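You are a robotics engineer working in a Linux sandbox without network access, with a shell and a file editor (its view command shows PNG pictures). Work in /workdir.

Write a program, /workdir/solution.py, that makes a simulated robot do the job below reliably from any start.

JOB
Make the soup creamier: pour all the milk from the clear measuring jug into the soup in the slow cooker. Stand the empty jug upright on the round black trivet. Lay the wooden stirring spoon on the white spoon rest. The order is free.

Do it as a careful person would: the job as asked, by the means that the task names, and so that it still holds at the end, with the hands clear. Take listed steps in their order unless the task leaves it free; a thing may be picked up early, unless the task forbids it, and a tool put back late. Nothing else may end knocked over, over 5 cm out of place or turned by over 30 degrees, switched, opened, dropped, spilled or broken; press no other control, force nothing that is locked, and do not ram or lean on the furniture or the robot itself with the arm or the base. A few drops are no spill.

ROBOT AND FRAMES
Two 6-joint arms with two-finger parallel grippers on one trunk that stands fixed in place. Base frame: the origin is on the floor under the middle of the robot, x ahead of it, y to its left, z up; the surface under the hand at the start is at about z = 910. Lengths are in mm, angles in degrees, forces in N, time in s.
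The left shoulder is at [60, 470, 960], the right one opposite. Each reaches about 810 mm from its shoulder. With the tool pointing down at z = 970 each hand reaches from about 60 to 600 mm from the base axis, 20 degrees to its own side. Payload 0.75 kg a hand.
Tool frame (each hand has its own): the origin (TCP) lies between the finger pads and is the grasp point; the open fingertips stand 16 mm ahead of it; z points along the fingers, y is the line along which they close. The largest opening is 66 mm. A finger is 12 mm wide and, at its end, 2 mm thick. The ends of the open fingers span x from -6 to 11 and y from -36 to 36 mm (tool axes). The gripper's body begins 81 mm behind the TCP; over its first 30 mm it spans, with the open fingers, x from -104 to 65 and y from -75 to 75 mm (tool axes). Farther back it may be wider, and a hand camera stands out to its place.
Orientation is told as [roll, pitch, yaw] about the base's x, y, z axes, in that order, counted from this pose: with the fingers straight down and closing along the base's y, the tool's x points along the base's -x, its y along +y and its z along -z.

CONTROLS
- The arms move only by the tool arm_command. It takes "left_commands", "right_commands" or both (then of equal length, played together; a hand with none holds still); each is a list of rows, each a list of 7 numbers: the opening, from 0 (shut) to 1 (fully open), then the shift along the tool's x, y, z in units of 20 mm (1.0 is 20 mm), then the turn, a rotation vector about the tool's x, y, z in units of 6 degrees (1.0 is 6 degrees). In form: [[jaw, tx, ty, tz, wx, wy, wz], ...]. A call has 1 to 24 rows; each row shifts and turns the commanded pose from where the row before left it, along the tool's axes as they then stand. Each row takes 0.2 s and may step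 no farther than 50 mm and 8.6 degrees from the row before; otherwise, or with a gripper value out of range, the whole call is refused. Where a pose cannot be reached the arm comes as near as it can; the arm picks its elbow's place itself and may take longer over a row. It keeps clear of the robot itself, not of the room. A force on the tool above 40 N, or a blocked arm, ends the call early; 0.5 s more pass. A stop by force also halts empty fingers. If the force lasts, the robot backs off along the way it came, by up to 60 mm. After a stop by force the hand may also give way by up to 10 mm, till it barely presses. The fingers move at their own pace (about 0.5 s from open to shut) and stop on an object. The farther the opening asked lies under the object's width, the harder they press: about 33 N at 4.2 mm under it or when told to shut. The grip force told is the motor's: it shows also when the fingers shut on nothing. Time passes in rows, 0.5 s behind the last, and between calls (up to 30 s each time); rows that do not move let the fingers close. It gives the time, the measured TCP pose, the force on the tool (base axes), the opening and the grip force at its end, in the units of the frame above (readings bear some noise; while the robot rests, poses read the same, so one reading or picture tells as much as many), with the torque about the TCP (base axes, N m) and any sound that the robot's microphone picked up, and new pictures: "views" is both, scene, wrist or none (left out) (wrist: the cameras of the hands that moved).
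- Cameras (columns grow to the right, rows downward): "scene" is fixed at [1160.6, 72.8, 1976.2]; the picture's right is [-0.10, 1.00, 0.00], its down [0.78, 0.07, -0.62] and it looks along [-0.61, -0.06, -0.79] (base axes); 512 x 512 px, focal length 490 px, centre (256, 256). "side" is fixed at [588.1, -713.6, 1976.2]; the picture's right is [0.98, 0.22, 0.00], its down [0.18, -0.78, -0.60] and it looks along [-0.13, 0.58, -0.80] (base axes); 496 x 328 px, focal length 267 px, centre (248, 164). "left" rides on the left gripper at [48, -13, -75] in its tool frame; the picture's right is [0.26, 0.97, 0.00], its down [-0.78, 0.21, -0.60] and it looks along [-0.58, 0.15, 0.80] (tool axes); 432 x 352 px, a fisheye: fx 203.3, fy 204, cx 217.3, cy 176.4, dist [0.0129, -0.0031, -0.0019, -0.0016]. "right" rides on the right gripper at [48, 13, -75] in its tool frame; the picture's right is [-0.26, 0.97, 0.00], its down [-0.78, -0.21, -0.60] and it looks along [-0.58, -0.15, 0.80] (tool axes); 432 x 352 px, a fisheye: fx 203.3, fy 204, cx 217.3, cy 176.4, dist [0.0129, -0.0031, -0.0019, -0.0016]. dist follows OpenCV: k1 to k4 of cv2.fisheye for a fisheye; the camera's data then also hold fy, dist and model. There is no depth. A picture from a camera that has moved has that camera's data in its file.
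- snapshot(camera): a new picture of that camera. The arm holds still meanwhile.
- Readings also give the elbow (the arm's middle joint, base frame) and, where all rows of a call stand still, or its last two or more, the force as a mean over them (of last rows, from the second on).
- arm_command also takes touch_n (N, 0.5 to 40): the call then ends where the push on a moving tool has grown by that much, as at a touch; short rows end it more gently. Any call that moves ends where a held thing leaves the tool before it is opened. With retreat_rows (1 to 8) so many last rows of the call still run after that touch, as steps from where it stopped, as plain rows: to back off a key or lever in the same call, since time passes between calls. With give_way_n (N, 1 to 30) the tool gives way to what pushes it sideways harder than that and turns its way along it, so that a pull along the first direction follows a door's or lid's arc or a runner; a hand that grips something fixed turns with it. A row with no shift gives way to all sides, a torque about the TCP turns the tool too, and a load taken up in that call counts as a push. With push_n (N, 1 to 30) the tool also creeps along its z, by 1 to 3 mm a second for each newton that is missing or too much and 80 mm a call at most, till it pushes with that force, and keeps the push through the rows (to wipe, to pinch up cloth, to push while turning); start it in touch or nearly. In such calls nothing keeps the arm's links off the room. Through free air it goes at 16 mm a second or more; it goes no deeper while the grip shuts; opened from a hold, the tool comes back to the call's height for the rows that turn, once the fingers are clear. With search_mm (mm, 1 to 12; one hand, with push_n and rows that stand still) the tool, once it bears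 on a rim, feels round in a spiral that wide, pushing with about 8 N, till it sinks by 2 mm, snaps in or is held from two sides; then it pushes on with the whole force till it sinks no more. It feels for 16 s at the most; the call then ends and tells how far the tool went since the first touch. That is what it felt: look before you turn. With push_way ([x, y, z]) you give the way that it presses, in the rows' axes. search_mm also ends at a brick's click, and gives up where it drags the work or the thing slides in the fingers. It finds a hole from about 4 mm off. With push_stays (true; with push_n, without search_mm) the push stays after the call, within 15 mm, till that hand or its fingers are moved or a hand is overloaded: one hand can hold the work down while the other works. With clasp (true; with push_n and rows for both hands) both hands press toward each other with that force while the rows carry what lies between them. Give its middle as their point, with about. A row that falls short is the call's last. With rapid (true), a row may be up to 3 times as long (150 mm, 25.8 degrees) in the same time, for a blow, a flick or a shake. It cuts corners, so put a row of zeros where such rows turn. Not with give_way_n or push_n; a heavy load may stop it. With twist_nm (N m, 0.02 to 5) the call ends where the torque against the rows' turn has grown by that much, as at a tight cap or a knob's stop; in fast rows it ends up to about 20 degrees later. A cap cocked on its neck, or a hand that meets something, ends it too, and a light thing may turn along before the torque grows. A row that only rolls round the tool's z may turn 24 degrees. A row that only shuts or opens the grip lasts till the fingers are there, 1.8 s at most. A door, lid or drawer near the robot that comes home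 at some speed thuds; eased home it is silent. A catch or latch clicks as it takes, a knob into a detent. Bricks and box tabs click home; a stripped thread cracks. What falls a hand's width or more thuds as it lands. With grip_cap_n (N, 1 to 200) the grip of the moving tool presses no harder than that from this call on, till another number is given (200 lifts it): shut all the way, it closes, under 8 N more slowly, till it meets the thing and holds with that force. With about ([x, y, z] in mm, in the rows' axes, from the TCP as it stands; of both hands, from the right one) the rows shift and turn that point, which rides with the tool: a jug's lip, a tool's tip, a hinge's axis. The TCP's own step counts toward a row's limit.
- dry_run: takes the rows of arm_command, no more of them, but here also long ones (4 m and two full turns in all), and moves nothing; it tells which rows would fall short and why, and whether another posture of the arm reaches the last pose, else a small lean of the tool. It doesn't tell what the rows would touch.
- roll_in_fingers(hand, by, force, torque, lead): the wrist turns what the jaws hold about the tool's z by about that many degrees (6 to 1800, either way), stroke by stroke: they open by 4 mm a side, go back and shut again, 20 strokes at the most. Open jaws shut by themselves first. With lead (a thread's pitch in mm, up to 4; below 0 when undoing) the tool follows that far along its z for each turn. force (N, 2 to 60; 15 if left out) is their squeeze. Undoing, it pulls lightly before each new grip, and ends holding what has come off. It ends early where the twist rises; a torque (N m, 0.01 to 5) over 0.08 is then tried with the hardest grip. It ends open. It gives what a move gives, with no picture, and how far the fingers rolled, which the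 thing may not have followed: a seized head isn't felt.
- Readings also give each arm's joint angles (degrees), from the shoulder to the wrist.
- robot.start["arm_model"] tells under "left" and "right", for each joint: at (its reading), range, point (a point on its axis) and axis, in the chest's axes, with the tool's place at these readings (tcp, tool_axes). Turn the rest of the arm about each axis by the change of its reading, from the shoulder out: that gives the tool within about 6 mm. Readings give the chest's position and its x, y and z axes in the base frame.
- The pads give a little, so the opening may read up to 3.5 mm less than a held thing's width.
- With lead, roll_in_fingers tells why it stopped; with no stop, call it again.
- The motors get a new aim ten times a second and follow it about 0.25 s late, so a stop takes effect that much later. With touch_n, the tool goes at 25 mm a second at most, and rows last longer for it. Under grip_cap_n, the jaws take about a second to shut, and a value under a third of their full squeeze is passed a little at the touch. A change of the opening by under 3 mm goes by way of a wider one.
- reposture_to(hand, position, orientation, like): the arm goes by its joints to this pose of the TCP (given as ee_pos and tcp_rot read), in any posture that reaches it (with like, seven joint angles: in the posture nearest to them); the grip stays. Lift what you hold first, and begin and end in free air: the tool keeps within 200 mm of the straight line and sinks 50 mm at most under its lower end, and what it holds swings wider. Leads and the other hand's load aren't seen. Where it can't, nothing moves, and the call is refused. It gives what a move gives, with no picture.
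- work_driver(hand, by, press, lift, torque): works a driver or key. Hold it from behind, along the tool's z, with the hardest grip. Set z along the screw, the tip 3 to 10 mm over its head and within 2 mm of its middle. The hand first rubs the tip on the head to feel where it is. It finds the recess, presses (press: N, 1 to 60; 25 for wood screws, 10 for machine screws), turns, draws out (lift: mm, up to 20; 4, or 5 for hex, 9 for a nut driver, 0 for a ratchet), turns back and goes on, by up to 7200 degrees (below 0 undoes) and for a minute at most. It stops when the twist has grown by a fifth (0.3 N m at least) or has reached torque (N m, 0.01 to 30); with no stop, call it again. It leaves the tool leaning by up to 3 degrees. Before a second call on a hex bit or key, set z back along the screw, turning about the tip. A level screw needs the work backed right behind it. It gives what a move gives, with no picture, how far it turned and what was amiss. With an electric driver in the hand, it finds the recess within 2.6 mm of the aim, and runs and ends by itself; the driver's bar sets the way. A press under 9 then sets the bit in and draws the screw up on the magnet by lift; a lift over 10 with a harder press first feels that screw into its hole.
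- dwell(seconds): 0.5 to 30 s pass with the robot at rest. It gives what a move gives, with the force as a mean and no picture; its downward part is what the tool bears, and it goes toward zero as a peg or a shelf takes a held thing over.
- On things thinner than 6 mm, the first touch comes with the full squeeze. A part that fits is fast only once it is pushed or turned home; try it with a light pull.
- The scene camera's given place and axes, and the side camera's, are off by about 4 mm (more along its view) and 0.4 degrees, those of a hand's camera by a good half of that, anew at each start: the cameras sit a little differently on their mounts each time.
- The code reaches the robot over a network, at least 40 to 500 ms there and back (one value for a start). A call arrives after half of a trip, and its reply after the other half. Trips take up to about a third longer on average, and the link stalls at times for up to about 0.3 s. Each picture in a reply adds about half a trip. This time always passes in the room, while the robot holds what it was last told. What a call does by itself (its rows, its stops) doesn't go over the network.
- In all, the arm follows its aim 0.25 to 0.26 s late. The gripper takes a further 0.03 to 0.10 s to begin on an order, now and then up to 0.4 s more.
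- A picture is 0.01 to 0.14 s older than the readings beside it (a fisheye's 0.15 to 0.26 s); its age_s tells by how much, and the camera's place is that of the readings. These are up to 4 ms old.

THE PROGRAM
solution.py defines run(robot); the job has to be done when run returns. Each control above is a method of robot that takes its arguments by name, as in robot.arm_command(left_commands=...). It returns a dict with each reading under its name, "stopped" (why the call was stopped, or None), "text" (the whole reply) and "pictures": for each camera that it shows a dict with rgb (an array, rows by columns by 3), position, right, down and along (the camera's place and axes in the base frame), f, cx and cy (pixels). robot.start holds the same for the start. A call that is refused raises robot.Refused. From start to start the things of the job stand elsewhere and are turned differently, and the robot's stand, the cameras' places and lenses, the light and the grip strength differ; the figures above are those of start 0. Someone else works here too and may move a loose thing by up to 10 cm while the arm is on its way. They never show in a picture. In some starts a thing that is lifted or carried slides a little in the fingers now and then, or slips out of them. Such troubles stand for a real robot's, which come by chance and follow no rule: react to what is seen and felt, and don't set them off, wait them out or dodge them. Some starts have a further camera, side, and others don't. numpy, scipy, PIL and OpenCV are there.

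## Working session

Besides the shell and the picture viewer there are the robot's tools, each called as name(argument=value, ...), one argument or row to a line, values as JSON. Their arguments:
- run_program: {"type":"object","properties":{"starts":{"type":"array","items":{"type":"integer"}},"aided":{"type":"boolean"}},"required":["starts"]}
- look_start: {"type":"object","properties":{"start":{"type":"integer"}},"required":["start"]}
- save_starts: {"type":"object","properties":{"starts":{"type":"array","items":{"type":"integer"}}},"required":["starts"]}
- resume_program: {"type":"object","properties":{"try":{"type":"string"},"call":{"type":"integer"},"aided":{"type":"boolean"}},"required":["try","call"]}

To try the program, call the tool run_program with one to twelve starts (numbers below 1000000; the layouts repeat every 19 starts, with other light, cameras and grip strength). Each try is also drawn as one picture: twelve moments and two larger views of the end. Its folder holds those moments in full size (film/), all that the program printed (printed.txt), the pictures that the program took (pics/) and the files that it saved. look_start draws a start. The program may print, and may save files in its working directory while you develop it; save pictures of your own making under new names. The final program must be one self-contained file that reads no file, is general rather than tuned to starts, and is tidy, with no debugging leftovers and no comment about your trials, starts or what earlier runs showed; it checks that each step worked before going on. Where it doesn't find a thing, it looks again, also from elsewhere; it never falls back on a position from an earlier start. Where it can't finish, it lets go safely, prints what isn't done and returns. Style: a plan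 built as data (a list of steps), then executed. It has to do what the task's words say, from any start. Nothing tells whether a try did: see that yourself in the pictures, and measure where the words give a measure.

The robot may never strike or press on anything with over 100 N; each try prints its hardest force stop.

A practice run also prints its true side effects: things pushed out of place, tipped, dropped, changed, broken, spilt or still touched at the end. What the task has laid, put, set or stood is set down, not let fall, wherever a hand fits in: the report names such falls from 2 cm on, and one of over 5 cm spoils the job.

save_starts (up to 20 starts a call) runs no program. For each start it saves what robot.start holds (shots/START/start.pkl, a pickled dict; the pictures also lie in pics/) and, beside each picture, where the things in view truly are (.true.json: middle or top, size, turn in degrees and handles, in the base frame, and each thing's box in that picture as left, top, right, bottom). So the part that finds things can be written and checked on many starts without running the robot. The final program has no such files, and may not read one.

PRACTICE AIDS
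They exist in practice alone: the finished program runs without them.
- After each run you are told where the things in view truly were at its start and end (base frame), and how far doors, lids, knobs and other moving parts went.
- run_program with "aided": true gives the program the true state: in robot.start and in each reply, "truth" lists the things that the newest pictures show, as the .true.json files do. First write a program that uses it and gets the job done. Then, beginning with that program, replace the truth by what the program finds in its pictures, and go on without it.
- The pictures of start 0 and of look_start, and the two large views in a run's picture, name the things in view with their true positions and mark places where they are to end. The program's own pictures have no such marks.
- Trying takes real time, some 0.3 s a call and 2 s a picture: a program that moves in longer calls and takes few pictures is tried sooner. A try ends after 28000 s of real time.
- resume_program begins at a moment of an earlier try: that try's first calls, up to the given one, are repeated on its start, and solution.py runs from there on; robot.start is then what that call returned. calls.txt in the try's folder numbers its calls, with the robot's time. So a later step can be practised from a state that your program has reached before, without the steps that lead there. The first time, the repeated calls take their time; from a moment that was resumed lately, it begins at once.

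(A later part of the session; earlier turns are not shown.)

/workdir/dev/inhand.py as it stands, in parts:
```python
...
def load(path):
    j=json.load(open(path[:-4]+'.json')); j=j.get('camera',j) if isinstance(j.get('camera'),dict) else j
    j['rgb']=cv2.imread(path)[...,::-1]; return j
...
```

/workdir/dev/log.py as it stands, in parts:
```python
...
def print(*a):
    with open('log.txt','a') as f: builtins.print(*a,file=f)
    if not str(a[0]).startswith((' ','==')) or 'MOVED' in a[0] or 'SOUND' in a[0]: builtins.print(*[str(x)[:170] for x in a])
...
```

```bash
cd /workdir && find . -maxdepth 3 -path '*054*' | head -60
```

```text
./runs/054_start111
./runs/054_start111/film
./runs/054_start111/calls.txt
./runs/054_start111/solution.py
./runs/054_start111/printed.txt
./runs/054_start111/pics
./runs/054_start111/film.png
./runs/054_start113
./runs/054_start113/film
./runs/054_start113/calls.txt
./runs/054_start113/solution.py
./runs/054_start113/printed.txt
./runs/054_start113/pics
./runs/054_start113/film.png
./runs/054_start119
./runs/054_start119/film
./runs/054_start119/calls.txt
./runs/054_start119/solution.py
./runs/054_start119/printed.txt
./runs/054_start119/pics
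./runs/054_start119/film.png
./runs/054_start118
./runs/054_start118/film
./runs/054_start118/calls.txt
./runs/054_start118/solution.py
./runs/054_start118/printed.txt
./runs/054_start118/pics
./runs/054_start118/film.png
./runs/054_start110
./runs/054_start110/film
./runs/054_start110/calls.txt
./runs/054_start110/solution.py
./runs/054_start110/printed.txt
./runs/054_start110/pics
./runs/054_start110/film.png
./runs/054_start117
./runs/054_start117/film
./runs/054_start117/calls.txt
./runs/054_start117/solution.py
./runs/054_start117/printed.txt
./runs/054_start117/pics
./runs/054_start117/film.png
./runs/054_start112
./runs/054_start112/film
./runs/054_start112/calls.txt
./runs/054_start112/solution.py
./runs/054_start112/printed.txt
./runs/054_start112/pics
./runs/054_start112/film.png
./runs/054_start120
./runs/054_start120/film
./runs/054_start120/calls.txt
./runs/054_start120/solution.py
./runs/054_start120/printed.txt
./runs/054_start120/pics
./runs/054_start120/film.png
./runs/054_start116
./runs/054_start116/film
./runs/054_start116/calls.txt
./runs/054_start116/solution.py
```

```bash
cd /workdir && for d in runs/054_start*; do echo "== $d $(md5sum < $d/solution.py | cut -c1-8)"; cat $d/printed.txt | cut -c1-200; done; ls runs/054_start113/film runs/054_start113/pics | head -80; sed -n 295,318p solution.py; sed -n 1075,1164p solution.py
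```

```text
== runs/054_start110 dcd3e495
Done: lay the spoon on the spoon rest.
Done: pour the milk into the soup and stand the jug on the trivet.
== runs/054_start111 dcd3e495
Done: lay the spoon on the spoon rest.
Done: pour the milk into the soup and stand the jug on the trivet.
== runs/054_start112 dcd3e495
Done: lay the spoon on the spoon rest.
Done: pour the milk into the soup and stand the jug on the trivet.
== runs/054_start113 dcd3e495
lay spoon: the wooden spoon slipped out of the right hand
Done: lay the spoon on the spoon rest.
Done: pour the milk into the soup and stand the jug on the trivet.
== runs/054_start114 dcd3e495
Done: lay the spoon on the spoon rest.
Done: pour the milk into the soup and stand the jug on the trivet.
== runs/054_start115 dcd3e495
Done: lay the spoon on the spoon rest.
Done: pour the milk into the soup and stand the jug on the trivet.
== runs/054_start116 dcd3e495
Done: lay the spoon on the spoon rest.
Done: pour the milk into the soup and stand the jug on the trivet.
== runs/054_start117 dcd3e495
Done: lay the spoon on the spoon rest.
Done: pour the milk into the soup and stand the jug on the trivet.
== runs/054_start118 dcd3e495
Done: lay the spoon on the spoon rest.
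Done: pour the milk into the soup and stand the jug on the trivet.
== runs/054_start119 dcd3e495
Done: lay the spoon on the spoon rest.
Done: pour the milk into the soup and stand the jug on the trivet.
== runs/054_start120 dcd3e495
Done: lay the spoon on the spoon rest.
Done: pour the milk into the soup and stand the jug on the trivet.
== runs/054_start121 dcd3e495
Done: lay the spoon on the spoon rest.
Done: pour the milk into the soup and stand the jug on the trivet.
runs/054_start113/film:
00_0s.png
01_16s.png
02_38s.png
03_57s.png
04_75s.png
05_93s.png
06_119s.png
07_142s.png
08_168s.png
09_212s.png
10_261s.png
11_308s.png

runs/054_start113/pics:
000_left.json
000_left.png
000_right.json
000_right.png
000_scene.json
000_scene.png
000_side.json
000_side.png
001_scene.json
001_scene.png
002_side.json
002_side.png
006_right.json
006_right.png
012_right.json
012_right.png
017_right.json
017_right.png
019_scene.json
019_scene.png
020_side.json
020_side.png
021_scene.json
021_scene.png
022_side.json
022_side.png
026_right.json
026_right.png
033_right.json
033_right.png
038_right.json
038_right.png
058_right.json
058_right.png
061_scene.json
061_scene.png
062_side.json
062_side.png
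069_scene.json
069_scene.png
070_side.json
070_side.png
074_right.json
074_right.png
075_scene.json
075_scene.png
076_side.json
076_side.png
079_right.json
079_right.png
084_right.json
084_right.png
089_right.json
089_right.png
091_scene.json
091_scene.png
092_side.json
092_side.png
093_scene.json
093_scene.png
094_side.json
094_side.png
098_right.json
098_right.png
103_right.json
    front = np.radians(heading(eye)) + half * np.linspace(-1, 1, 21)
    lines = [RIM, np.c_[JUG_FOOT * np.cos(front), JUG_FOOT * np.sin(front), np.ones(21)]]
    heights = np.linspace(6, 105, 15)
    for angle in front[[0, -1]]:
        radii = JUG_FOOT + taper * heights
        lines.append(np.c_[radii * np.cos(angle), radii * np.sin(angle), heights])
    return lines + handle_outline(eye)


def flat_shape(name, lines, *looks):
    return Shape(name, lambda eye: lines, lines, *looks)


def jug_shape(level):
    radius = JUG_FOOT - 2.5 + (JUG_MOUTH - JUG_FOOT) * level / JUG_HEIGHT
    milk = oval(radius, radius, level, 52)
    return Shape("measuring jug", lambda eye: jug_outline(eye) + [milk], [oval(JUG_MOUTH, JUG_MOUTH, JUG_HEIGHT), milk],
                 [oval(42, 42, level)], milk_white, range(1), sure=0.55, has_handle=True)


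FULL_JUG, EMPTY_JUG = jug_shape(28.4), jug_shape(3.0)
CROCK = flat_shape("slow cooker", [oval(*CROCK_OPENING, CROCK_HEIGHT - 9, 72), oval(*CROCK_OUTSIDE, CROCK_HEIGHT - 6, 72)],
                   [oval(166, 134, CROCK_HEIGHT - 6), oval(146, 115, CROCK_HEIGHT - 6)], white_glaze, range(0, 180, 6), 0.6)
TRIVET = flat_shape("trivet", [oval(89, 89, TRIVET_HEIGHT - 3, 72)],
def put_jug_back(job):
    arm, jug = job.left, job.left.load.origin
    above = shift(z=JUG_HOVER) @ jug
    arm.move(carried(job, jug), clear_of_crock(job, above) @ arm.load.grip, above @ arm.load.grip, mm=15, degrees=4)
    arm.settle(above @ arm.load.grip)
    set_jug_down(arm, JUG_HOVER)


def check_jug(job):
    arm = job.right
    arm.swing(arm.within_reach(trivet_view(job.seen[TRIVET.name])))
    view = arm.look()
    trivet = see_trivet(job, view)
    empty, full = (search(view, shape, around(trivet, 200), place(trivet)[2] + TRIVET_HEIGHT)
                   for shape in (EMPTY_JUG, FULL_JUG))
    if max(empty.merit, full.merit) < EMPTY_JUG.sure - 0.05:
        raise Trouble("the jug is not seen standing on the trivet")
    job.seen[EMPTY_JUG.name] = empty.pose
    if full.merit > empty.merit + 0.05:
        job.jug = FULL_JUG
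        raise Trouble("there is still milk in the jug")
    if flat_distance(empty.pose, trivet) > TRIVET_RADIUS - JUG_FOOT:
        raise Trouble("the jug stands off the trivet's middle")


# ---------------------------------------------------------------- the plan

ATTEMPTS = 6


@dataclass(frozen=True)
class Chore:
    """A part of the job. When one of its steps fails, the hands draw back and it begins anew."""
    words: str
    steps: tuple
    check: Callable
    put_back: Callable


PLAN = [
    Chore("lay the spoon on the spoon rest",
          (uncover_rest, measure_rest, pick_up_spoon, lay_spoon), check_spoon, put_spoon_back),
    Chore("pour the milk into the soup and stand the jug on the trivet",
          (find_crock, pick_up_jug, lift_jug, pour_milk, right_jug, check_hold, stand_jug), check_jug, put_jug_back),
]


def attempt(job, *steps):
    """Run the steps in turn, as far as they work; tells whether all did."""
    for step in steps:
        try:
            step(job)
        except (Trouble, job.robot.Refused) as trouble:
            print(f"{step.__name__.replace('_', ' ')}: {trouble}")
            return False
    return True


def draw_back(job):
    """Free the empty hands from whatever they are at."""
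    for arm in (job.left, job.right):
        if not arm.load and distance(arm.aim, arm.home) > 1:
            arm.set_opening(max(arm.opening, 36.0))
            if place(arm.aim)[2] < TABLE + 170:
                arm.move(arm.within_reach(arm.aim @ shift(z=-90)), mm=10)
            arm.park()


def park(job):
    for arm in (job.left, job.right):
        if not arm.load and distance(arm.aim, arm.home) > 1:
            arm.park()


def carry_out(job, chore):
    for _ in range(ATTEMPTS):
        if attempt(job, *chore.steps, chore.check, park):
            return True
        attempt(job, draw_back)
    if job.left.load or job.right.load:
        attempt(job, chore.put_back, park)
    return False


def run(robot):
    job = Job(robot)
    done = [carry_out(job, chore) for chore in PLAN]
    for chore, worked in zip(PLAN, done):
        still_holds = worked and (chore is PLAN[-1] or attempt(job, chore.check, park) or carry_out(job, chore))
        print(f"{'Done' if still_holds else 'NOT DONE'}: {chore.words}.")
```

View /workdir/runs/054_start113/film.png

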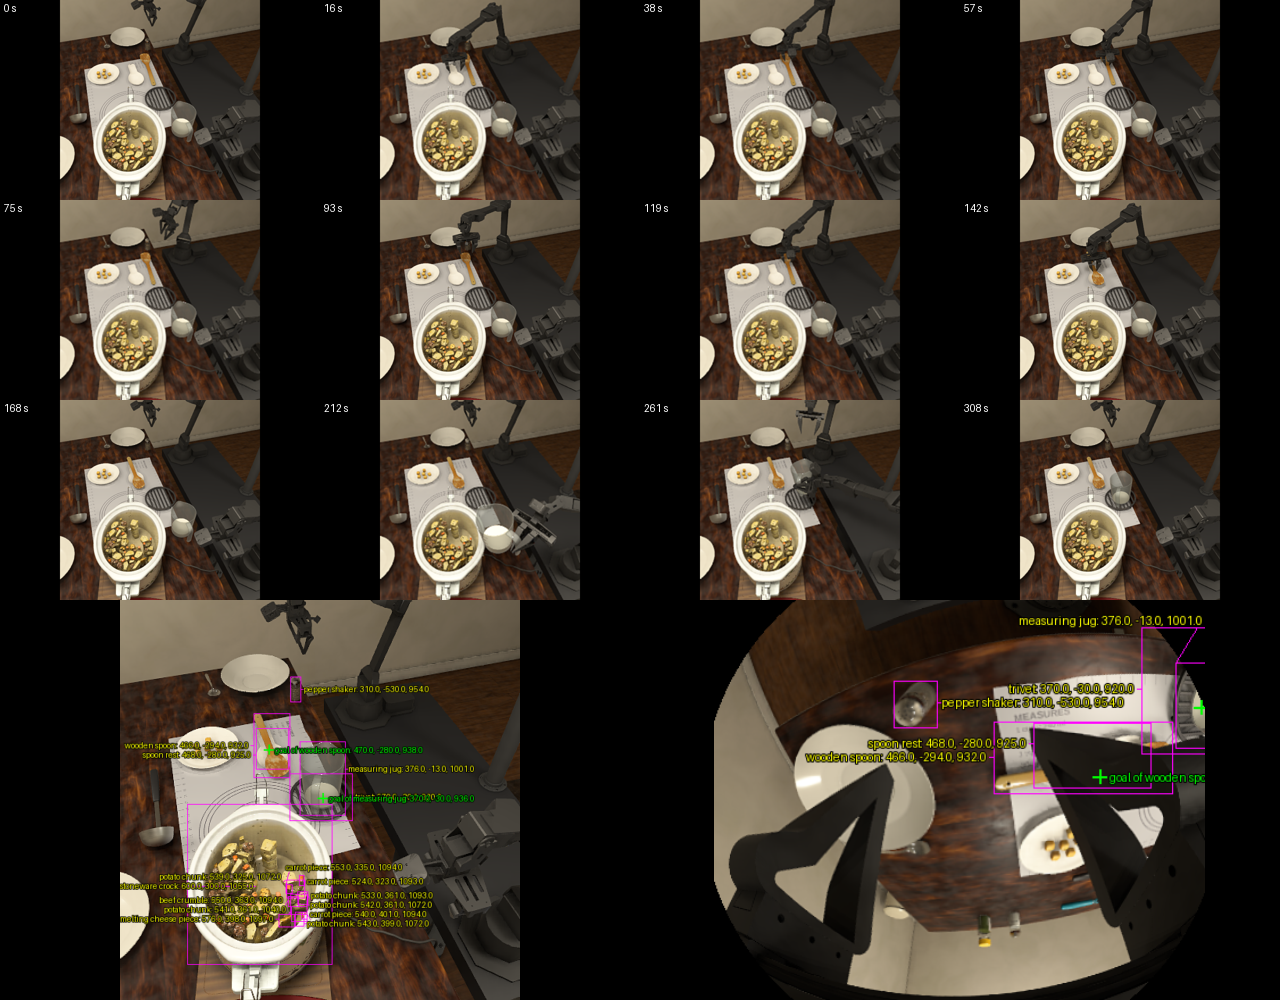

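```bash
cd /workdir && sed -n 925,1012p solution.py; grep -n -E "POUR|TILT" solution.py | head -20; ls runs/054_start113/pics | grep png | tail -22; tail -60 runs/054_start113/calls.txt | cut -c1-140
```

```text
    return shift(*way_out(place(jug), job.seen[CROCK.name], (-110, 110), 240)) @ jug


def carried(job, jug):
    """The hand's pose with the jug high over a place."""
    return job.left.within_reach(shift(z=JUG_CARRIED + 10 - place(jug)[2]) @ clear_of_crock(job, jug) @ job.left.load.grip)


def jug_view(jug):
    return shift(*place(jug)) @ shift(z=JUG_HEIGHT / 2) @ pointing(0, 50) @ shift(z=-260)


def pick_up_jug(job):
    """One finger goes between the handle and the wall, close under the handle's top."""
    arm = job.left
    if arm.load:
        return
    jug = levelled(job.find(arm, job.jug, jug_view))
    across_handle = min((-90, 90), key=lambda yaw: abs(wrap(yaw_of(jug) + yaw - heading(-arm.inward(place(jug))))))
    steep, grip = (HANDLE_GRIP @ pointing(across_handle, dip) for dip in (45, 15))
    jug = close_in(arm, job.jug, jug, [(steep @ shift(z=-150), 27), (grip @ shift(z=-95), 27), (grip @ shift(z=-45), 15)])
    arm.set_opening(36.0)
    jug = close_in(arm, job.jug, jug, [(grip @ shift(z=-3), 9)])
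    for depth in HANDLE_DEPTHS:
        arm.set_opening(HANDLE_THICKNESS + 4)
        arm.settle(jug @ grip @ shift(z=depth))
        arm.shut()
        if arm.width < CAGED:
            break
    grasp(arm, job.jug, jug, grip @ shift(z=HANDLE_DEPTHS[1]), (2, 14))


def lift_jug(job):
    arm = job.left
    if place(arm.aim)[2] < JUG_CARRIED + 50:
        jug = levelled(arm.load_pose)
        arm.move(shift(z=40) @ arm.aim, mm=5)
        arm.move(shift(z=60) @ clear_of_crock(job, jug) @ arm.load.grip, carried(job, jug), mm=10)
        if job.jug is FULL_JUG and arm.width < SHUT and abs(arm.twist) < FULL_JUG_TWIST / 2:
            arm.report_slip()


def pouring(job, tilt, back):
    """The hand's pose with the jug tilted, its lip that far from the soup's middle, turned to spare the arm's reach."""
    arm, middle = job.left, place(job.seen[CROCK.name])
    under_lip = JUG_HEIGHT * np.cos(np.radians(tilt)) - (JUG_MOUTH + SPOUT - JUG_FOOT) * np.sin(np.radians(tilt))
    lip = middle + arm.inward(middle) * (back + max(0, 50 - tilt))
    poses = [shift(*lip[:2], JUG_CARRIED + max(0, under_lip)) @ turn(z=yaw) @ turn(y=-tilt) @ inverse(LIP) @ arm.load.grip
             for yaw in range(360)]
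    return min(poses, key=arm.stretch)


def pouring_path(job, tilts):
    back = next((back for back in range(25, 55, 5) if job.left.stretch(pouring(job, 60, back)) < 0.95), 55)
    return [pouring(job, tilt, back) for tilt in tilts]


def right_jug(job):
    """A tipped jug comes upright along the pouring path, which keeps it over the soup and clear of the rim."""
    tilt = round(tilt_of(job.left.load_pose))
    if tilt > 20:
        job.left.move(*pouring_path(job, [*range(tilt - 15, 0, -15), 0]), mm=15, degrees=4)


def pour_milk(job):
    arm = job.left
    if job.jug is EMPTY_JUG:
        return
    right_jug(job)
    arm.move(pouring(job, 0, 60), mm=12, degrees=3)
    find_crock(job)
    arm.move(*pouring_path(job, range(0, 61, 10)), mm=10, degrees=3)
    arm.move(*pouring_path(job, range(65, LAST_TILT + 1, 5)), mm=6, degrees=1.3)
    arm.wait(4)
    if tilt_of(arm.load_pose) < 95:
        raise Trouble("the jug did not tip far enough")
    job.jug = EMPTY_JUG


def check_hold(job):
    """Fingertips that have met may still ring the handle; the jug is lost only if it is seen standing elsewhere."""
    if job.left.width < SHUT and job.fixed_sightings(replace(job.jug, sure=BEYOND_DOUBT)):
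        job.left.report_slip()


def trivet_view(trivet):
    return shift(*place(trivet)) @ shift(z=70) @ pointing(65, 50) @ shift(z=-320)

906:LAST_TILT = 105
997:    arm.move(*pouring_path(job, range(65, LAST_TILT + 1, 5)), mm=6, degrees=1.3)
130_side.png
137_scene.png
138_side.png
157_right.png
159_scene.png
160_side.png
161_scene.png
162_side.png
165_left.png
170_left.png
174_left.png
179_left.png
184_left.png
195_scene.png
196_side.png
207_scene.png
208_side.png
211_right.png
217_right.png
220_right.png
242_right.png
246_right.png
157 191.2 s arm_command
158 192.1 s arm_command
159 192.9 s arm_command
160 193.1 s snapshot
161 194.9 s arm_command
162 195.8 s arm_command
163 196.7 s arm_command
164 198.9 s arm_command
165 201.2 s arm_command
166 206.6 s arm_command
167 207.5 s arm_command
168 212.2 s arm_command
169 212.3 s snapshot
170 213.1 s snapshot
171 219.6 s arm_command
172 221.1 s arm_command
173 227.0 s arm_command
174 232.5 s arm_command
175 233.3 s arm_command
176 238.0 s arm_command
177 243.8 s arm_command
178 246.7 s arm_command
179 246.8 s snapshot
180 247.2 s snapshot
181 251.0 s arm_command
182 251.8 s arm_command
183 252.0 s snapshot
184 257.7 s arm_command
185 260.5 s arm_command
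186 262.2 s arm_command
187 263.0 s arm_command
188 263.2 s snapshot
189 269.2 s arm_command
190 270.0 s arm_command
191 270.1 s snapshot
192 275.0 s arm_command
193 275.9 s arm_command
194 276.7 s arm_command
195 277.6 s arm_command
196 278.5 s arm_command
197 279.3 s arm_command
198 280.1 s arm_command
199 281.1 s arm_command
200 282.0 s arm_command
201 282.8 s arm_command
202 283.7 s arm_command
203 284.6 s arm_command
204 285.4 s arm_command
205 287.1 s arm_command
206 289.4 s arm_command
207 291.0 s arm_command
208 294.9 s arm_command
209 295.7 s arm_command
210 296.6 s arm_command
211 296.7 s snapshot
212 301.6 s arm_command
213 304.4 s arm_command
214 305.3 s arm_command
215 305.4 s snapshot
216 308.2 s arm_command
```

```bash
cd /workdir && cat > dev/endjug.py <<'E'
import glob,sys,os
from PIL import Image, ImageDraw
tiles=[]
for d in sorted(glob.glob('runs/054_start*')):
    r=sorted(glob.glob(d+'/pics/*_right.png'))
    tiles.append((d[-3:],Image.open(r[-2]).convert('RGB')))
W=Image.new('RGB',(4*330,3*330))
for i,(n,im) in enumerate(tiles):
    c=im.crop((142,50,292,200)).resize((330,330),Image.LANCZOS)
    c=im.crop((117,60,317,260)).resize((330,330),Image.LANCZOS)
    ImageDraw.Draw(c).text((4,4),n,fill=(255,0,0))
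    W.paste(c,(i%4*330,i//4*330))
W.save('dev/endjug.png')
E
python dev/endjug.py; ls dev | head -100; grep -n -i "milk" log.txt | head
```

```text
base.py
c.png
crop.py
dbg.py
e1.py
e2.py
e3.py
e4.py
e5.py
e6.py
endjug.png
endjug.py
final_v17.py
final_v18.py
fp.py
grid.py
hang.py
hfit.py
hfit2.py
inhand.py
inhand2.py
jl.sh
jugfit0.py
jugfit1.py
k2.py
kin.py
lib.py
log.py
log_base.py
log_inhand.py
lost.py
low.py
m0.png
m12.png
m16.png
m4.png
m8.png
mk.py
mont.py
ov.py
probe.py
probe2.py
probe3.py
probe4.py
probe5.py
ref.py
ref2.py
scen.py
sub.py
summ.py
sweep.py
t1.py
t2.py
t3.py
t4.py
t5.pkl
t5.py
t6.py
t7.py
vis.py
```

View /workdir/dev/endjug.png

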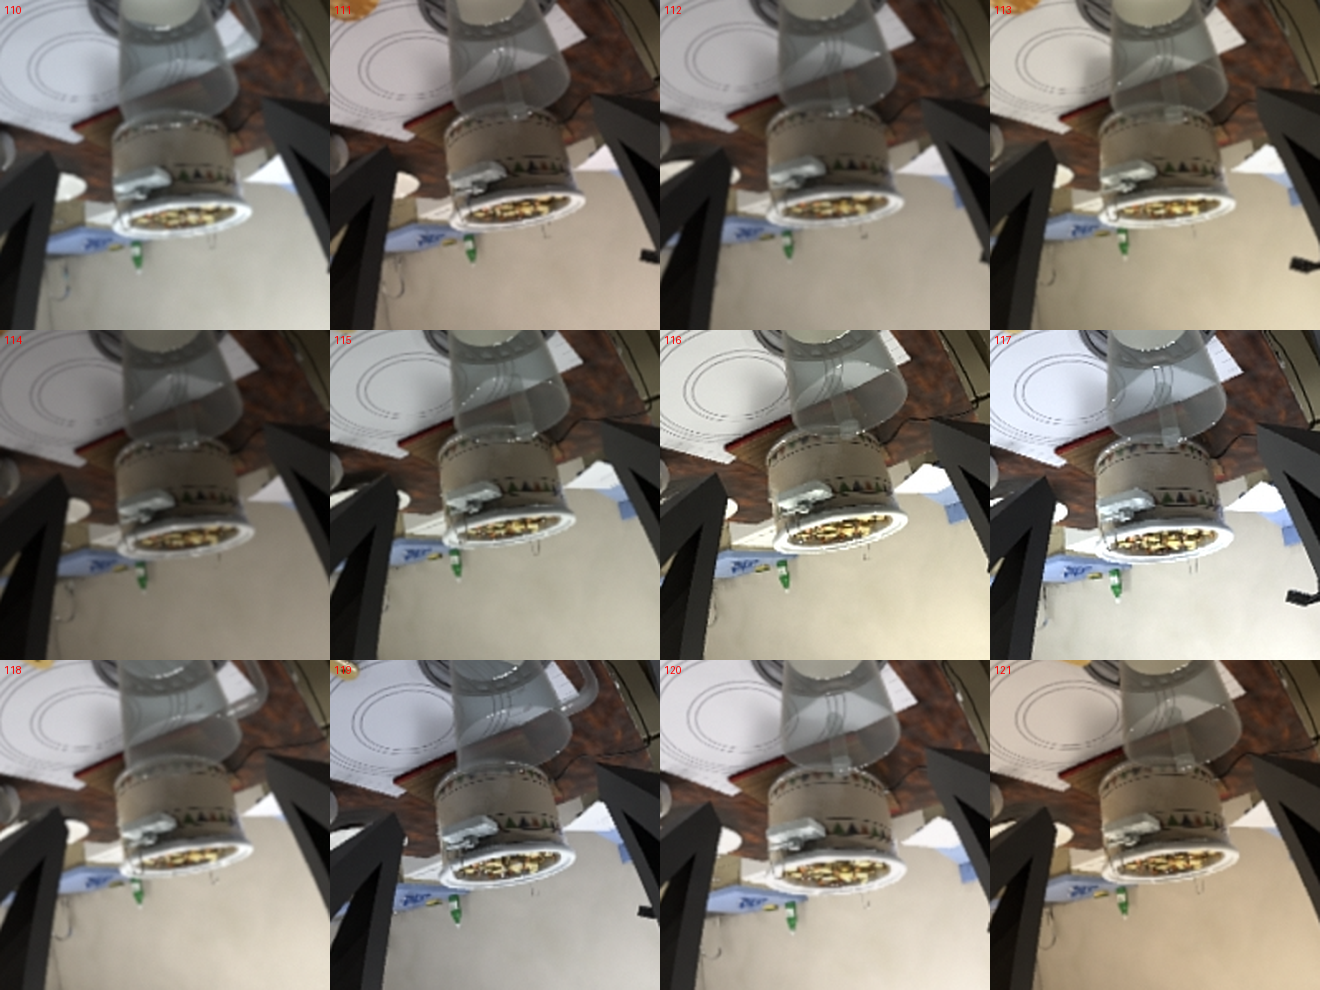

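```bash
cd /workdir && sed -i 's/c=im.crop((117,60,317,260))/c=im.crop((157,0,297,140))/' dev/endjug.py && python dev/endjug.py
```

```text
(no output)
```

View /workdir/dev/endjug.png

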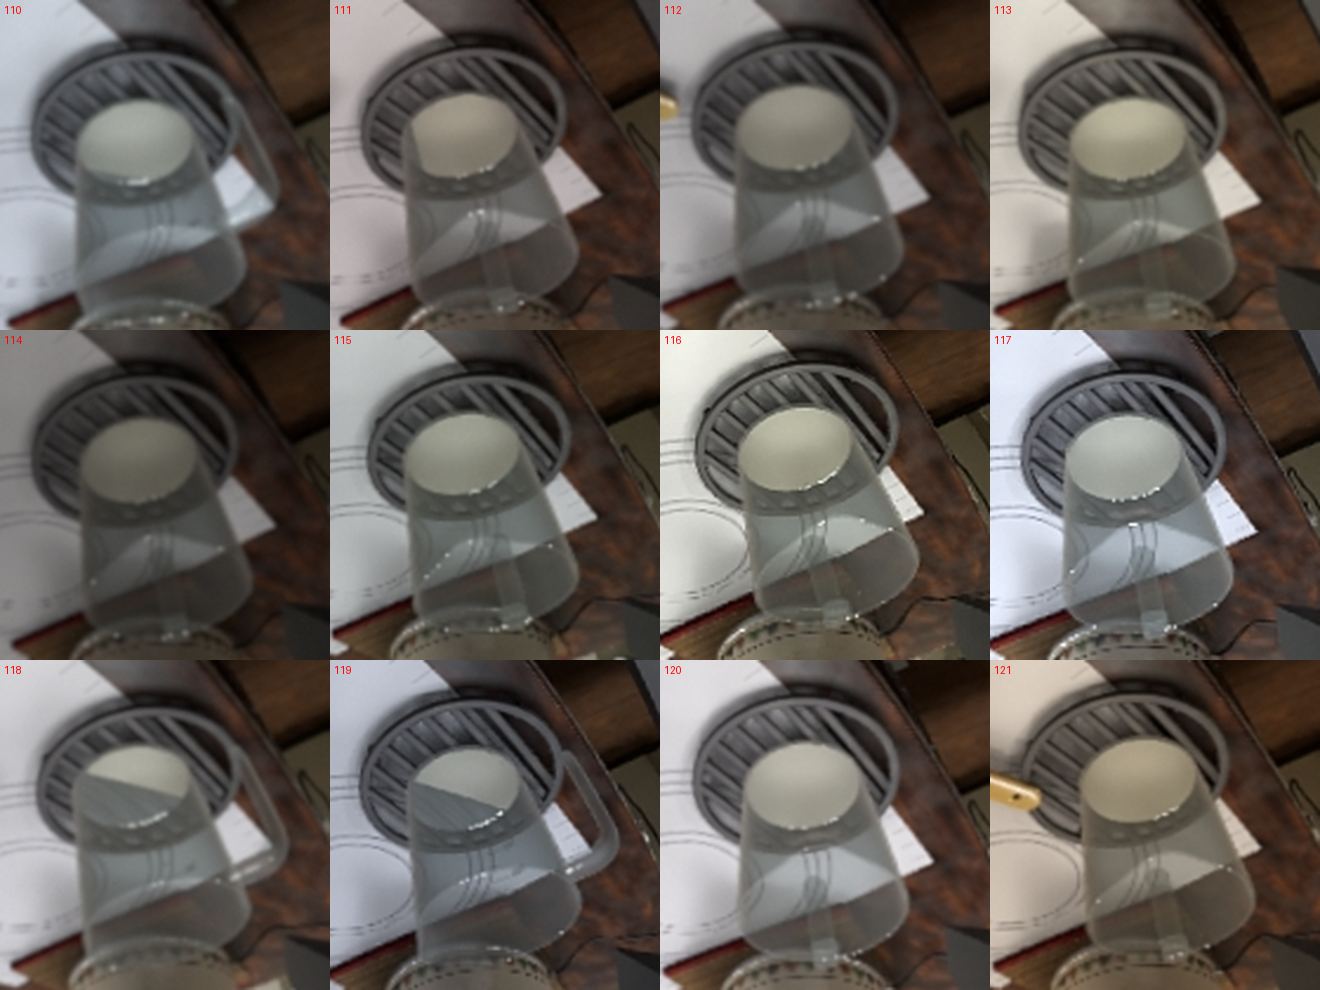

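```bash
cd /workdir && ls runs | sed 's/_start.*//' | uniq -c | tr '\n' ';'; echo; for d in $(ls runs | awk -F_ '!s[$1]++'); do echo "$d $(grep -h -E '^LAST_TILT|range\(65' runs/$d/solution.py | tr '\n' ' ' | cut -c1-150) $(grep -h -A1 'range(65' runs/$d/solution.py | tail -1)"; done; ls shots | head -3; ls shots/$(ls shots | head -1) shots/$(ls shots | head -1)/pics; cat build.sh; cat dev/mk.py; ls src
```

```text
      1 002;      1 003;      1 007;      2 008;      2 009;      2 010;      2 011;      6 012;      1 013;      6 014;      6 015;      2 016;      8 017;      5 018;      5 019;      4 020;     12 021;      1 022;      1 023;      6 024;      1 025;      1 026;      1 027;      1 028;      1 029;      1 030;      1 031;      1 032;      1 033;      1 034;      1 035;      1 036;      1 037;      1 038;      1 039;      1 040;      6 041;     10 042;      1 043;      1 044;      1 045;      1 046;      1 047;      1 048;      3 049;     12 050;      6 051;      3 052;      5 053;     12 054;
002_start0  
003_start2  
007_start0  
008_start0  
009_start5 LAST_TILT = 105     arm.move(*(pouring(job, tilt, back) for tilt in range(65, LAST_TILT + 1, 5)), mm=6, degrees=1.3)      arm.wait(4)
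010_start5 LAST_TILT = 105     arm.move(*(pouring(job, tilt, back) for tilt in range(65, LAST_TILT + 1, 5)), mm=6, degrees=1.3)      arm.wait(4)
011_start5 LAST_TILT = 105     arm.move(*(pouring(job, tilt, back) for tilt in range(65, LAST_TILT + 1, 5)), mm=6, degrees=1.3)      arm.wait(4)
012_start1 LAST_TILT = 105     arm.move(*(pouring(job, tilt, back) for tilt in range(65, LAST_TILT + 1, 5)), mm=6, degrees=1.3)      arm.wait(4)
013_start0 LAST_TILT = 105     arm.move(*(pouring(job, tilt, back) for tilt in range(65, LAST_TILT + 1, 5)), mm=6, degrees=1.3)      arm.wait(4)
014_start1 LAST_TILT = 105     arm.move(*(pouring(job, tilt, back) for tilt in range(65, LAST_TILT + 1, 5)), mm=6, degrees=1.3)      arm.wait(4)
015_start11 LAST_TILT = 105     arm.move(*(pouring(job, tilt, back) for tilt in range(65, LAST_TILT + 1, 5)), mm=6, degrees=1.3)      arm.wait(4)
016_start13 LAST_TILT = 105     arm.move(*(pouring(job, tilt, back) for tilt in range(65, LAST_TILT + 1, 5)), mm=6, degrees=1.3)      arm.wait(4)
017_start26 LAST_TILT = 105     arm.move(*(pouring(job, tilt, back) for tilt in range(65, LAST_TILT + 1, 5)), mm=6, degrees=1.3)      arm.wait(4)
018_start40 LAST_TILT = 105     arm.move(*(pouring(job, tilt, back) for tilt in range(65, LAST_TILT + 1, 5)), mm=6, degrees=1.3)      arm.wait(4)
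019_start39 LAST_TILT = 105     arm.move(*(pouring(job, tilt, back) for tilt in range(65, LAST_TILT + 1, 5)), mm=6, degrees=1.3)      arm.wait(4)
020_start40 LAST_TILT = 105     arm.move(*(pouring(job, tilt, back) for tilt in range(65, LAST_TILT + 1, 5)), mm=6, degrees=1.3)      arm.wait(4)
021_start51 LAST_TILT = 105     arm.move(*(pouring(job, tilt, back) for tilt in range(65, LAST_TILT + 1, 5)), mm=6, degrees=1.3)      arm.wait(4)
022_start56  
023_start63  
024_start46 LAST_TILT = 105     arm.move(*(pouring(job, tilt, back) for tilt in range(65, LAST_TILT + 1, 5)), mm=6, degrees=1.3)      arm.wait(4)
025_start69  
026_start69  
027_start69  
028_start69  
029_start69  
030_start69  
031_start69  
032_start69 LAST_TILT = 105     arm.move(*(pouring(job, tilt, back) for tilt in range(65, LAST_TILT + 1, 5)), mm=6, degrees=1.3)      arm.wait(4)
033_start69 LAST_TILT = 105     arm.move(*(pouring(job, tilt, back) for tilt in range(65, LAST_TILT + 1, 5)), mm=6, degrees=1.3)      arm.wait(4)
034_start69 LAST_TILT = 105     arm.move(*(pouring(job, tilt, back) for tilt in range(65, LAST_TILT + 1, 5)), mm=6, degrees=1.3)      arm.wait(4)
035_start69 LAST_TILT = 105     arm.move(*(pouring(job, tilt, back) for tilt in range(65, LAST_TILT + 1, 5)), mm=6, degrees=1.3)      arm.wait(4)
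036_start69 LAST_TILT = 105     arm.move(*(pouring(job, tilt, back) for tilt in range(65, LAST_TILT + 1, 5)), mm=6, degrees=1.3)      arm.wait(4)
037_start69 LAST_TILT = 105     arm.move(*(pouring(job, tilt, back) for tilt in range(65, LAST_TILT + 1, 5)), mm=6, degrees=1.3)      arm.wait(4)
038_start69 LAST_TILT = 105     arm.move(*(pouring(job, tilt, back) for tilt in range(65, LAST_TILT + 1, 5)), mm=6, degrees=1.3)      arm.wait(4)
039_start69 LAST_TILT = 105     arm.move(*(pouring(job, tilt, back) for tilt in range(65, LAST_TILT + 1, 5)), mm=6, degrees=1.3)      arm.wait(4)
040_start69 LAST_TILT = 105     arm.move(*(pouring(job, tilt, back) for tilt in range(65, LAST_TILT + 1, 5)), mm=6, degrees=1.3)      arm.wait(4)
041_start47 LAST_TILT = 105     arm.move(*(pouring(job, tilt, back) for tilt in range(65, LAST_TILT + 1, 5)), mm=6, degrees=1.3)      arm.wait(4)
042_start100 LAST_TILT = 105     arm.move(*(pouring(job, tilt, back) for tilt in range(65, LAST_TILT + 1, 5)), mm=6, degrees=1.3)      arm.wait(4)
043_start104 LAST_TILT = 105     arm.move(*(pouring(job, tilt, back) for tilt in range(65, LAST_TILT + 1, 5)), mm=6, degrees=1.3)      arm.wait(4)
044_start104 LAST_TILT = 105     arm.move(*(pouring(job, tilt, back) for tilt in range(65, LAST_TILT + 1, 5)), mm=6, degrees=1.3)      arm.wait(4)
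045_start104 LAST_TILT = 105     arm.move(*(pouring(job, tilt, back) for tilt in range(65, LAST_TILT + 1, 5)), mm=6, degrees=1.3)      arm.wait(4)
046_start104 LAST_TILT = 105     arm.move(*(pouring(job, tilt, back) for tilt in range(65, LAST_TILT + 1, 5)), mm=6, degrees=1.3)      arm.wait(4)
047_start104 LAST_TILT = 105     arm.move(*(pouring(job, tilt, back) for tilt in range(65, LAST_TILT + 1, 5)), mm=6, degrees=1.3)      arm.wait(4)
048_start104 LAST_TILT = 105     arm.move(*(pouring(job, tilt, back) for tilt in range(65, LAST_TILT + 1, 5)), mm=6, degrees=1.3)      arm.wait(4)
049_start104 LAST_TILT = 105     arm.move(*(pouring(job, tilt, back) for tilt in range(65, LAST_TILT + 1, 5)), mm=6, degrees=1.3)      arm.wait(4)
050_start13 LAST_TILT = 105     arm.move(*pouring_path(job, range(65, LAST_TILT + 1, 5)), mm=6, degrees=1.3)      arm.wait(4)
051_start13 LAST_TILT = 105     arm.move(*pouring_path(job, range(65, LAST_TILT + 1, 5)), mm=6, degrees=1.3)      arm.wait(4)
052_start48 LAST_TILT = 105     arm.move(*pouring_path(job, range(65, LAST_TILT + 1, 5)), mm=6, degrees=1.3)      arm.wait(4)
053_start39 LAST_TILT = 105     arm.move(*pouring_path(job, range(65, LAST_TILT + 1, 5)), mm=6, degrees=1.3)      arm.wait(4)
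054_start110 LAST_TILT = 105     arm.move(*pouring_path(job, range(65, LAST_TILT + 1, 5)), mm=6, degrees=1.3)      arm.wait(4)
0
1
10
shots/0:
pics
start.pkl

shots/0/pics:
000_left.json
000_left.png
000_left.true.json
000_right.json
000_right.png
000_right.true.json
000_scene.json
000_scene.png
000_scene.true.json
000_side.json
000_side.png
000_side.true.json
#!/bin/sh
cd /workdir; cat src/a_geom.py src/b_vision.py src/c_arm.py src/d_job.py > solution.py
[ "$1" = log ] && cat dev/log.py >> solution.py
python3 -c "import solution" && wc -l solution.py; rm -rf __pycache__
# mk.py "{start: scenario}" -> builds a scenario solution.py
import sys,pickle,hashlib,numpy as np,subprocess
sc=eval(sys.argv[1]); sig={}
for i in sc:
    d=pickle.load(open(f'/workdir/shots/{i}/start.pkl','rb')); sig[hashlib.md5(np.round(d['pictures']['scene']['position'],1).tobytes()).hexdigest()[:8]]=i
assert len(sig)==len(sc)
subprocess.run(['/workdir/build.sh','log'])
open('/workdir/solution.py','a').write('\nSCENARIOS=%r\n_SIG=%r\n'%(sc,sig)+open('/workdir/dev/scen.py').read())
a_geom.py
b_vision.py
c_arm.py
d_job.py
```

```bash
cd /workdir && f=$(ls shots/*/pics/*scene*.true.json | head -1); python -c "
import json,sys
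d=json.load(open('$f'))
d=d if isinstance(d,list) else d.get('things',d)
for t in (d if isinstance(d,list) else d.items()): print(str(t)[:330])
" | grep -v -E "chunk|piece|crumble" | head -20; sed -n 895,925p solution.py; sed -n 1012,1075p solution.py
```

```text
{'name': 'measuring jug', 'centre': [380.0, 165.0, 983.0], 'size': [173.0, 120.0, 145.0], 'yaw': 90.0, 'tilt': 1, 'foot_top_z': [909.0, 1056.0], 'handles': [[380.0, 245.0, 989.0]], 'box': [285, 219, 354, 279]}
{'name': 'stoneware crock', 'centre': [650.0, 250.0, 1055.0], 'size': [356.0, 281.0, 143.0], 'yaw': 76.0, 'tilt': 0, 'foot_top_z': [984.0, 1127.0], 'handles': [[608.0, 81.0, 1119.0], [692.0, 419.0, 1119.0]], 'box': [275, 265, 456, 394]}
{'name': 'trivet', 'centre': [420.0, -80.0, 920.0], 'size': [180.0, 180.0, 18.0], 'yaw': 90.0, 'tilt': 0, 'foot_top_z': [911.0, 929.0], 'box': [187, 247, 256, 304]}
{'name': 'wooden spoon', 'centre': [391.0, -369.0, 917.0], 'size': [329.0, 68.0, 12.0], 'yaw': 104.0, 'tilt': 2, 'foot_top_z': [910.0, 924.0], 'box': [55, 243, 179, 270]}
{'name': 'spoon rest', 'centre': [526.0, -372.0, 925.0], 'size': [218.0, 95.0, 28.0], 'yaw': 87.0, 'tilt': 12, 'foot_top_z': [901.0, 949.0], 'box': [60, 285, 144, 316]}
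{'name': 'pepper shaker', 'centre': [360.0, -580.0, 954.0], 'size': [42.0, 42.0, 88.0], 'yaw': 130.0, 'tilt': 0, 'foot_top_z': [910.0, 998.0], 'box': [31, 222, 55, 251]}

# ---------------------------------------------------------------- the jug

HANDLE_GRIP = shift(95.5, 0, 107)
HANDLE_DEPTHS = (10, 16, 22, 28)    # how far the grasp point goes past the handle's middle, try by try
CAGED = 9.0     # under this width, the handle lies behind the pads' ridge and cannot slide off the fingertips
LIP = shift(-JUG_MOUTH - SPOUT, 0, JUG_HEIGHT)
JUG_CARRIED = TABLE + CROCK_HEIGHT + 55     # the height of its lowest point over the slow cooker
JUG_HOVER = 45.0
JUG_DROP = 40.0     # the soft arm comes down this far before a look, so that it hangs as it will when lowering
JUG_STALL = 4.6
LAST_TILT = 105
FULL_JUG_TWIST = 0.28     # N m, of its weight about the fingers


def crock_view(crock):
    return shift(*place(crock)) @ shift(x=-150, z=CROCK_HEIGHT) @ pointing(0, 45) @ shift(z=-250)


def find_crock(job):
    found = list(job.fixed_sightings(CROCK).values())
    if found:
        agreed = [place(pose) for pose in found if flat_distance(pose, found[0]) < 50]
        job.seen[CROCK.name] = shift(*np.mean(agreed, 0)[:2], TABLE) @ turn(z=yaw_of(found[0]))
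    elif CROCK.name not in job.seen:
        job.find(job.left, CROCK, crock_view)


def clear_of_crock(job, jug):
    """The jug's pose, shifted to where it can rise past the slow cooker's rim and lid clips."""
    return shift(*way_out(place(jug), job.seen[CROCK.name], (-110, 110), 240)) @ jug


def see_trivet(job, view):
    """The trivet's pose as last seen while that fits the picture, else its new one."""
    trivet = job.seen[TRIVET.name]
    if judge(view, TRIVET, trivet).fit < FITS:
        trivet = spot(view, TRIVET, trivet)
    if trivet is None:
        raise Trouble("the trivet is no longer in view")
    job.seen[TRIVET.name] = trivet
    return trivet


def see_hanging(job, view, expected):
    """The pose of the carried jug, which may have swung in the fingers."""
    swung = [expected @ turn(*tilt) for tilt in ((0, 0), (7, 0), (-7, 0), (0, 7), (0, -7))]
    best = max((track(view, job.jug, guess, (45, 45, 27), (30, 30, 15, 6, 6, 10)) for guess in swung),
               key=lambda sighting: sighting.matched)
    return best.pose if best.merit > job.jug.sure - 0.1 else expected


def place_on_trivet(job, trivet):
    """The jug's place: the trivet's middle, or a little off it if the spoon's handle reaches there."""
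    middle = place(trivet) + (0, 0, TRIVET_HEIGHT)
    if SPOON.name not in job.seen:
        return middle
    aside = way_out(middle, job.seen[SPOON.name], (-150, 150), 92)
    return middle + unit(aside) * min(25, np.linalg.norm(aside))


def stand_jug(job):
    """The left hand carries, while the right hand's camera tells how the jug hangs over the trivet."""
    arm, watcher, width = job.left, job.right, job.left.width
    level = trivet = job.find(watcher, TRIVET, trivet_view)
    goal = place_on_trivet(job, trivet)
    handle_side = np.sign(wrap(-facing(arm.load.grip)))
    yaw = heading(-arm.inward(goal)) + 120 * handle_side
    jug, hanging = (shift(*goal[:2], height + JUG_HOVER) @ turn(z=yaw) for height in (TABLE + TRIVET_HEIGHT, goal[2]))
    arm.move(carried(job, jug), clear_of_crock(job, shift(z=JUG_DROP) @ jug) @ arm.load.grip, mm=18, degrees=5)
    hand = jug @ arm.load.grip
    for looks_left in range(4, -1, -1):
        arm.move(shift(z=JUG_DROP) @ hand, hand, mm=10, degrees=3)
        if arm.width < SHUT <= width:
            raise Trouble("the jug has slid in the fingers")
        view = watcher.look()
        trivet, hanging = see_trivet(job, view), see_hanging(job, view, hanging)
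        upright = level @ turn(z=yaw_of(hanging) - yaw_of(level))
        miss = np.r_[place_on_trivet(job, trivet) + (0, 0, JUG_HOVER) - place(hanging), difference(upright, hanging)[3:]]
        if not looks_left or np.linalg.norm(miss[:2]) < 8 and abs(miss[2]) < 15 and np.linalg.norm(miss[3:]) < 3.5:
            break
        hand, hanging = nudged(hanging, miss) @ inverse(hanging) @ hand, nudged(hanging, miss)
    set_jug_down(arm, place(hanging)[2] - place(trivet)[2] - TRIVET_HEIGHT)


def set_jug_down(arm, gap):
    """Lower the jug through the gap under it until it stands, and take the hand out of its handle."""
    arm.lower(place(arm.pose)[2] - gap, JUG_STALL)
    release(arm, 32.0)
    arm.move(shift(*unit(arm.aim[:3, 2] * (1, 1, 0)) * -45) @ arm.aim, mm=6)
    arm.move(arm.aim @ shift(z=-50), mm=12)
    arm.park()


def put_jug_back(job):
```

```bash
cd /workdir && sed -n '/^class Arm/,/^class Job/p' solution.py | head -260
```

```text
class Arm:
    """One arm, moved by poses in the base frame."""

    def __init__(self, robot, side):
        self.robot, self.side, self.reading = robot, side, robot.start
        self.aim = self.home = self.pose
        self.opening, self.load = FULL_OPENING, None
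        model = robot.start["arm_model"][side]
        shoulder, elbow, wrist = (np.array(model["point"][i]) for i in (1, 3, 5))
        self.shoulder = shoulder + robot.start["chest position"]
        self.links = [np.linalg.norm(link) for link in (elbow - shoulder, wrist - elbow, model["tcp"] - wrist)]

    @property
    def pose(self):
        roll, pitch, yaw = self.reading[self.side + "_tcp_rot"]
        return shift(*self.reading[self.side + "_ee_pos"]) @ turn(z=yaw) @ turn(y=pitch) @ turn(x=roll) @ turn(y=180)

    @property
    def load_pose(self):
        return self.pose @ inverse(self.load.grip)

    @property
    def width(self):
        return self.reading[self.side + "_gripper_width"]

    @property
    def twist(self):
        return np.dot(self.reading[self.side + "_torque"], self.pose[:3, 2])

    def inward(self, point):
        """The level direction from a point to the shoulder."""
        return unit((self.shoulder - point) * (1, 1, 0))

    def stretch(self, pose):
        """The wrist's distance from the shoulder, as a share of the straight arm."""
        return np.linalg.norm(carry(pose, (0, 0, -self.links[2])) - self.shoulder) / sum(self.links[:2])

    def within_reach(self, pose):
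        """A pose in free air, drawn toward the shoulder as far as the arm needs."""
        nearer = [shift(*self.inward(place(pose)) * mm) @ pose for mm in range(0, 300, 5)]
        return next((near for near in nearer if self.stretch(near) < EASY_STRETCH), pose)

    def rows(self, poses):
        steps = [inverse(before) @ pose for before, pose in zip([self.aim, *poses], poses)]
        return [[self.opening / FULL_OPENING, *(place(step) / 20).tolist(), *(rotation_vector(step) / 6).tolist()]
                for step in steps]

    def play(self, poses):
        """Go through the poses, one a row, watching the way and the grip."""
        for batch in (poses[i:i + 24] for i in range(0, len(poses), 24)):
            self.reading = self.robot.arm_command(**{self.side + "_commands": self.rows(batch)})
            stopped, short = self.reading["stopped"], re.search(r"out of reach\D*(\d+)", self.reading["text"])
            last_reached = [self.aim, *batch][int(short[1]) - 1 if short else -1]
            self.aim = self.pose if stopped or short else last_reached
            if self.load and not self.load.hooked and (self.width < SHUT or "left the tool" in (stopped or "")):
                self.report_slip()
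            if short and not stopped:
                self.reposture(last_reached)
            if stopped or not np.allclose(last_reached, batch[-1]):
                raise Trouble(f"the {self.side} arm did not get there: {stopped or 'out of reach'}")

    def report_slip(self):
        lost, self.load = self.load, None
        raise Trouble(f"the {lost.name} slipped out of the {self.side} hand")

    def reposture(self, pose):
        """Go to a pose by the joints, which also makes the commanded pose known again."""
        angles = Rotation.from_matrix((pose @ turn(y=180))[:3, :3]).as_euler("xyz", degrees=True)
        self.reading = self.robot.reposture_to(hand=self.side, position=place(pose).tolist(), orientation=angles.tolist(),
                                               like=list(self.reading[self.side + "_joint angles"]))
        self.aim = pose

    def move(self, *targets, mm=20, degrees=6):
        self.play([pose for start, end in zip([self.aim, *targets], targets) for pose in between(start, end, mm, degrees)])

    def swing(self, target, **pace):
        """Move, taking a wide turn by way of facing ahead, where the wrist has room."""
        start, end = facing(self.aim), facing(target)
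        halfway = shift(*(place(self.aim) + place(target)) / 2) @ pointing((start + end) / 2, 90)
        self.move(*([halfway] if abs(end - start) > 150 else []), target, **pace)

    def settle(self, target):
        """Make up for the soft joints until the hand rests at the target."""
        for _ in range(4):
            error = difference(target, self.pose)
            if np.linalg.norm(error[:3]) < 1.5 and np.linalg.norm(error[3:]) < 1.5:
                break
            self.move(nudged(self.aim, error), mm=10)

    def lower(self, height, stall):
        """Sink until something bears the hand, at about that height: two steps then gain less than stall."""
        heights = [place(self.pose)[2]] * 2
        while heights[-1] > height - 20:
            self.move(shift(z=-4) @ self.aim)
            heights.append(place(self.pose)[2])
            pressing = self.reading[self.side + "_force"][2] > 18 or len(heights) > 50
            if pressing and heights[-1] > height + 20:
                self.move(shift(z=40) @ self.aim, mm=10)
                raise Trouble(f"something is in the {self.side} hand's way")
            if pressing or (heights[-1] < height + 12 and heights[-3] - heights[-1] < stall):
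                self.move(shift(z=8) @ self.aim)
                return
        if self.width < SHUT:
            self.load = None
        raise Trouble(f"the {self.side} hand found nothing to bear it")

    def wait(self, seconds):
        self.play([self.aim] * round(seconds / 0.2))

    def set_opening(self, opening):
        self.opening = opening
        self.wait(0.8)

    def shut(self):
        self.opening = 0.0
        self.wait(1.4)

    def look(self):
        self.wait(0.2)
        return View(self.robot.snapshot(camera=self.side)["pictures"][self.side], self.pose, self.width)

    def park(self):
        self.opening = FULL_OPENING
        self.swing(self.home, mm=25, degrees=7)


# ---------------------------------------------------------------- finding things in the room

FITS = 0.6              # the least fit that confirms a thing where it is expected
BEYOND_DOUBT = 0.66     # a merit that the clutter of the room does not reach
FARTHEST_PUSH = 130.0   # by someone else, with the cameras' error
LOOKOUTS = {"left": [(400, 150), (400, -50), (380, 350), (300, 100)],
            "right": [(450, -350), (420, -150), (450, -550), (300, -350)]}


class Job:
```

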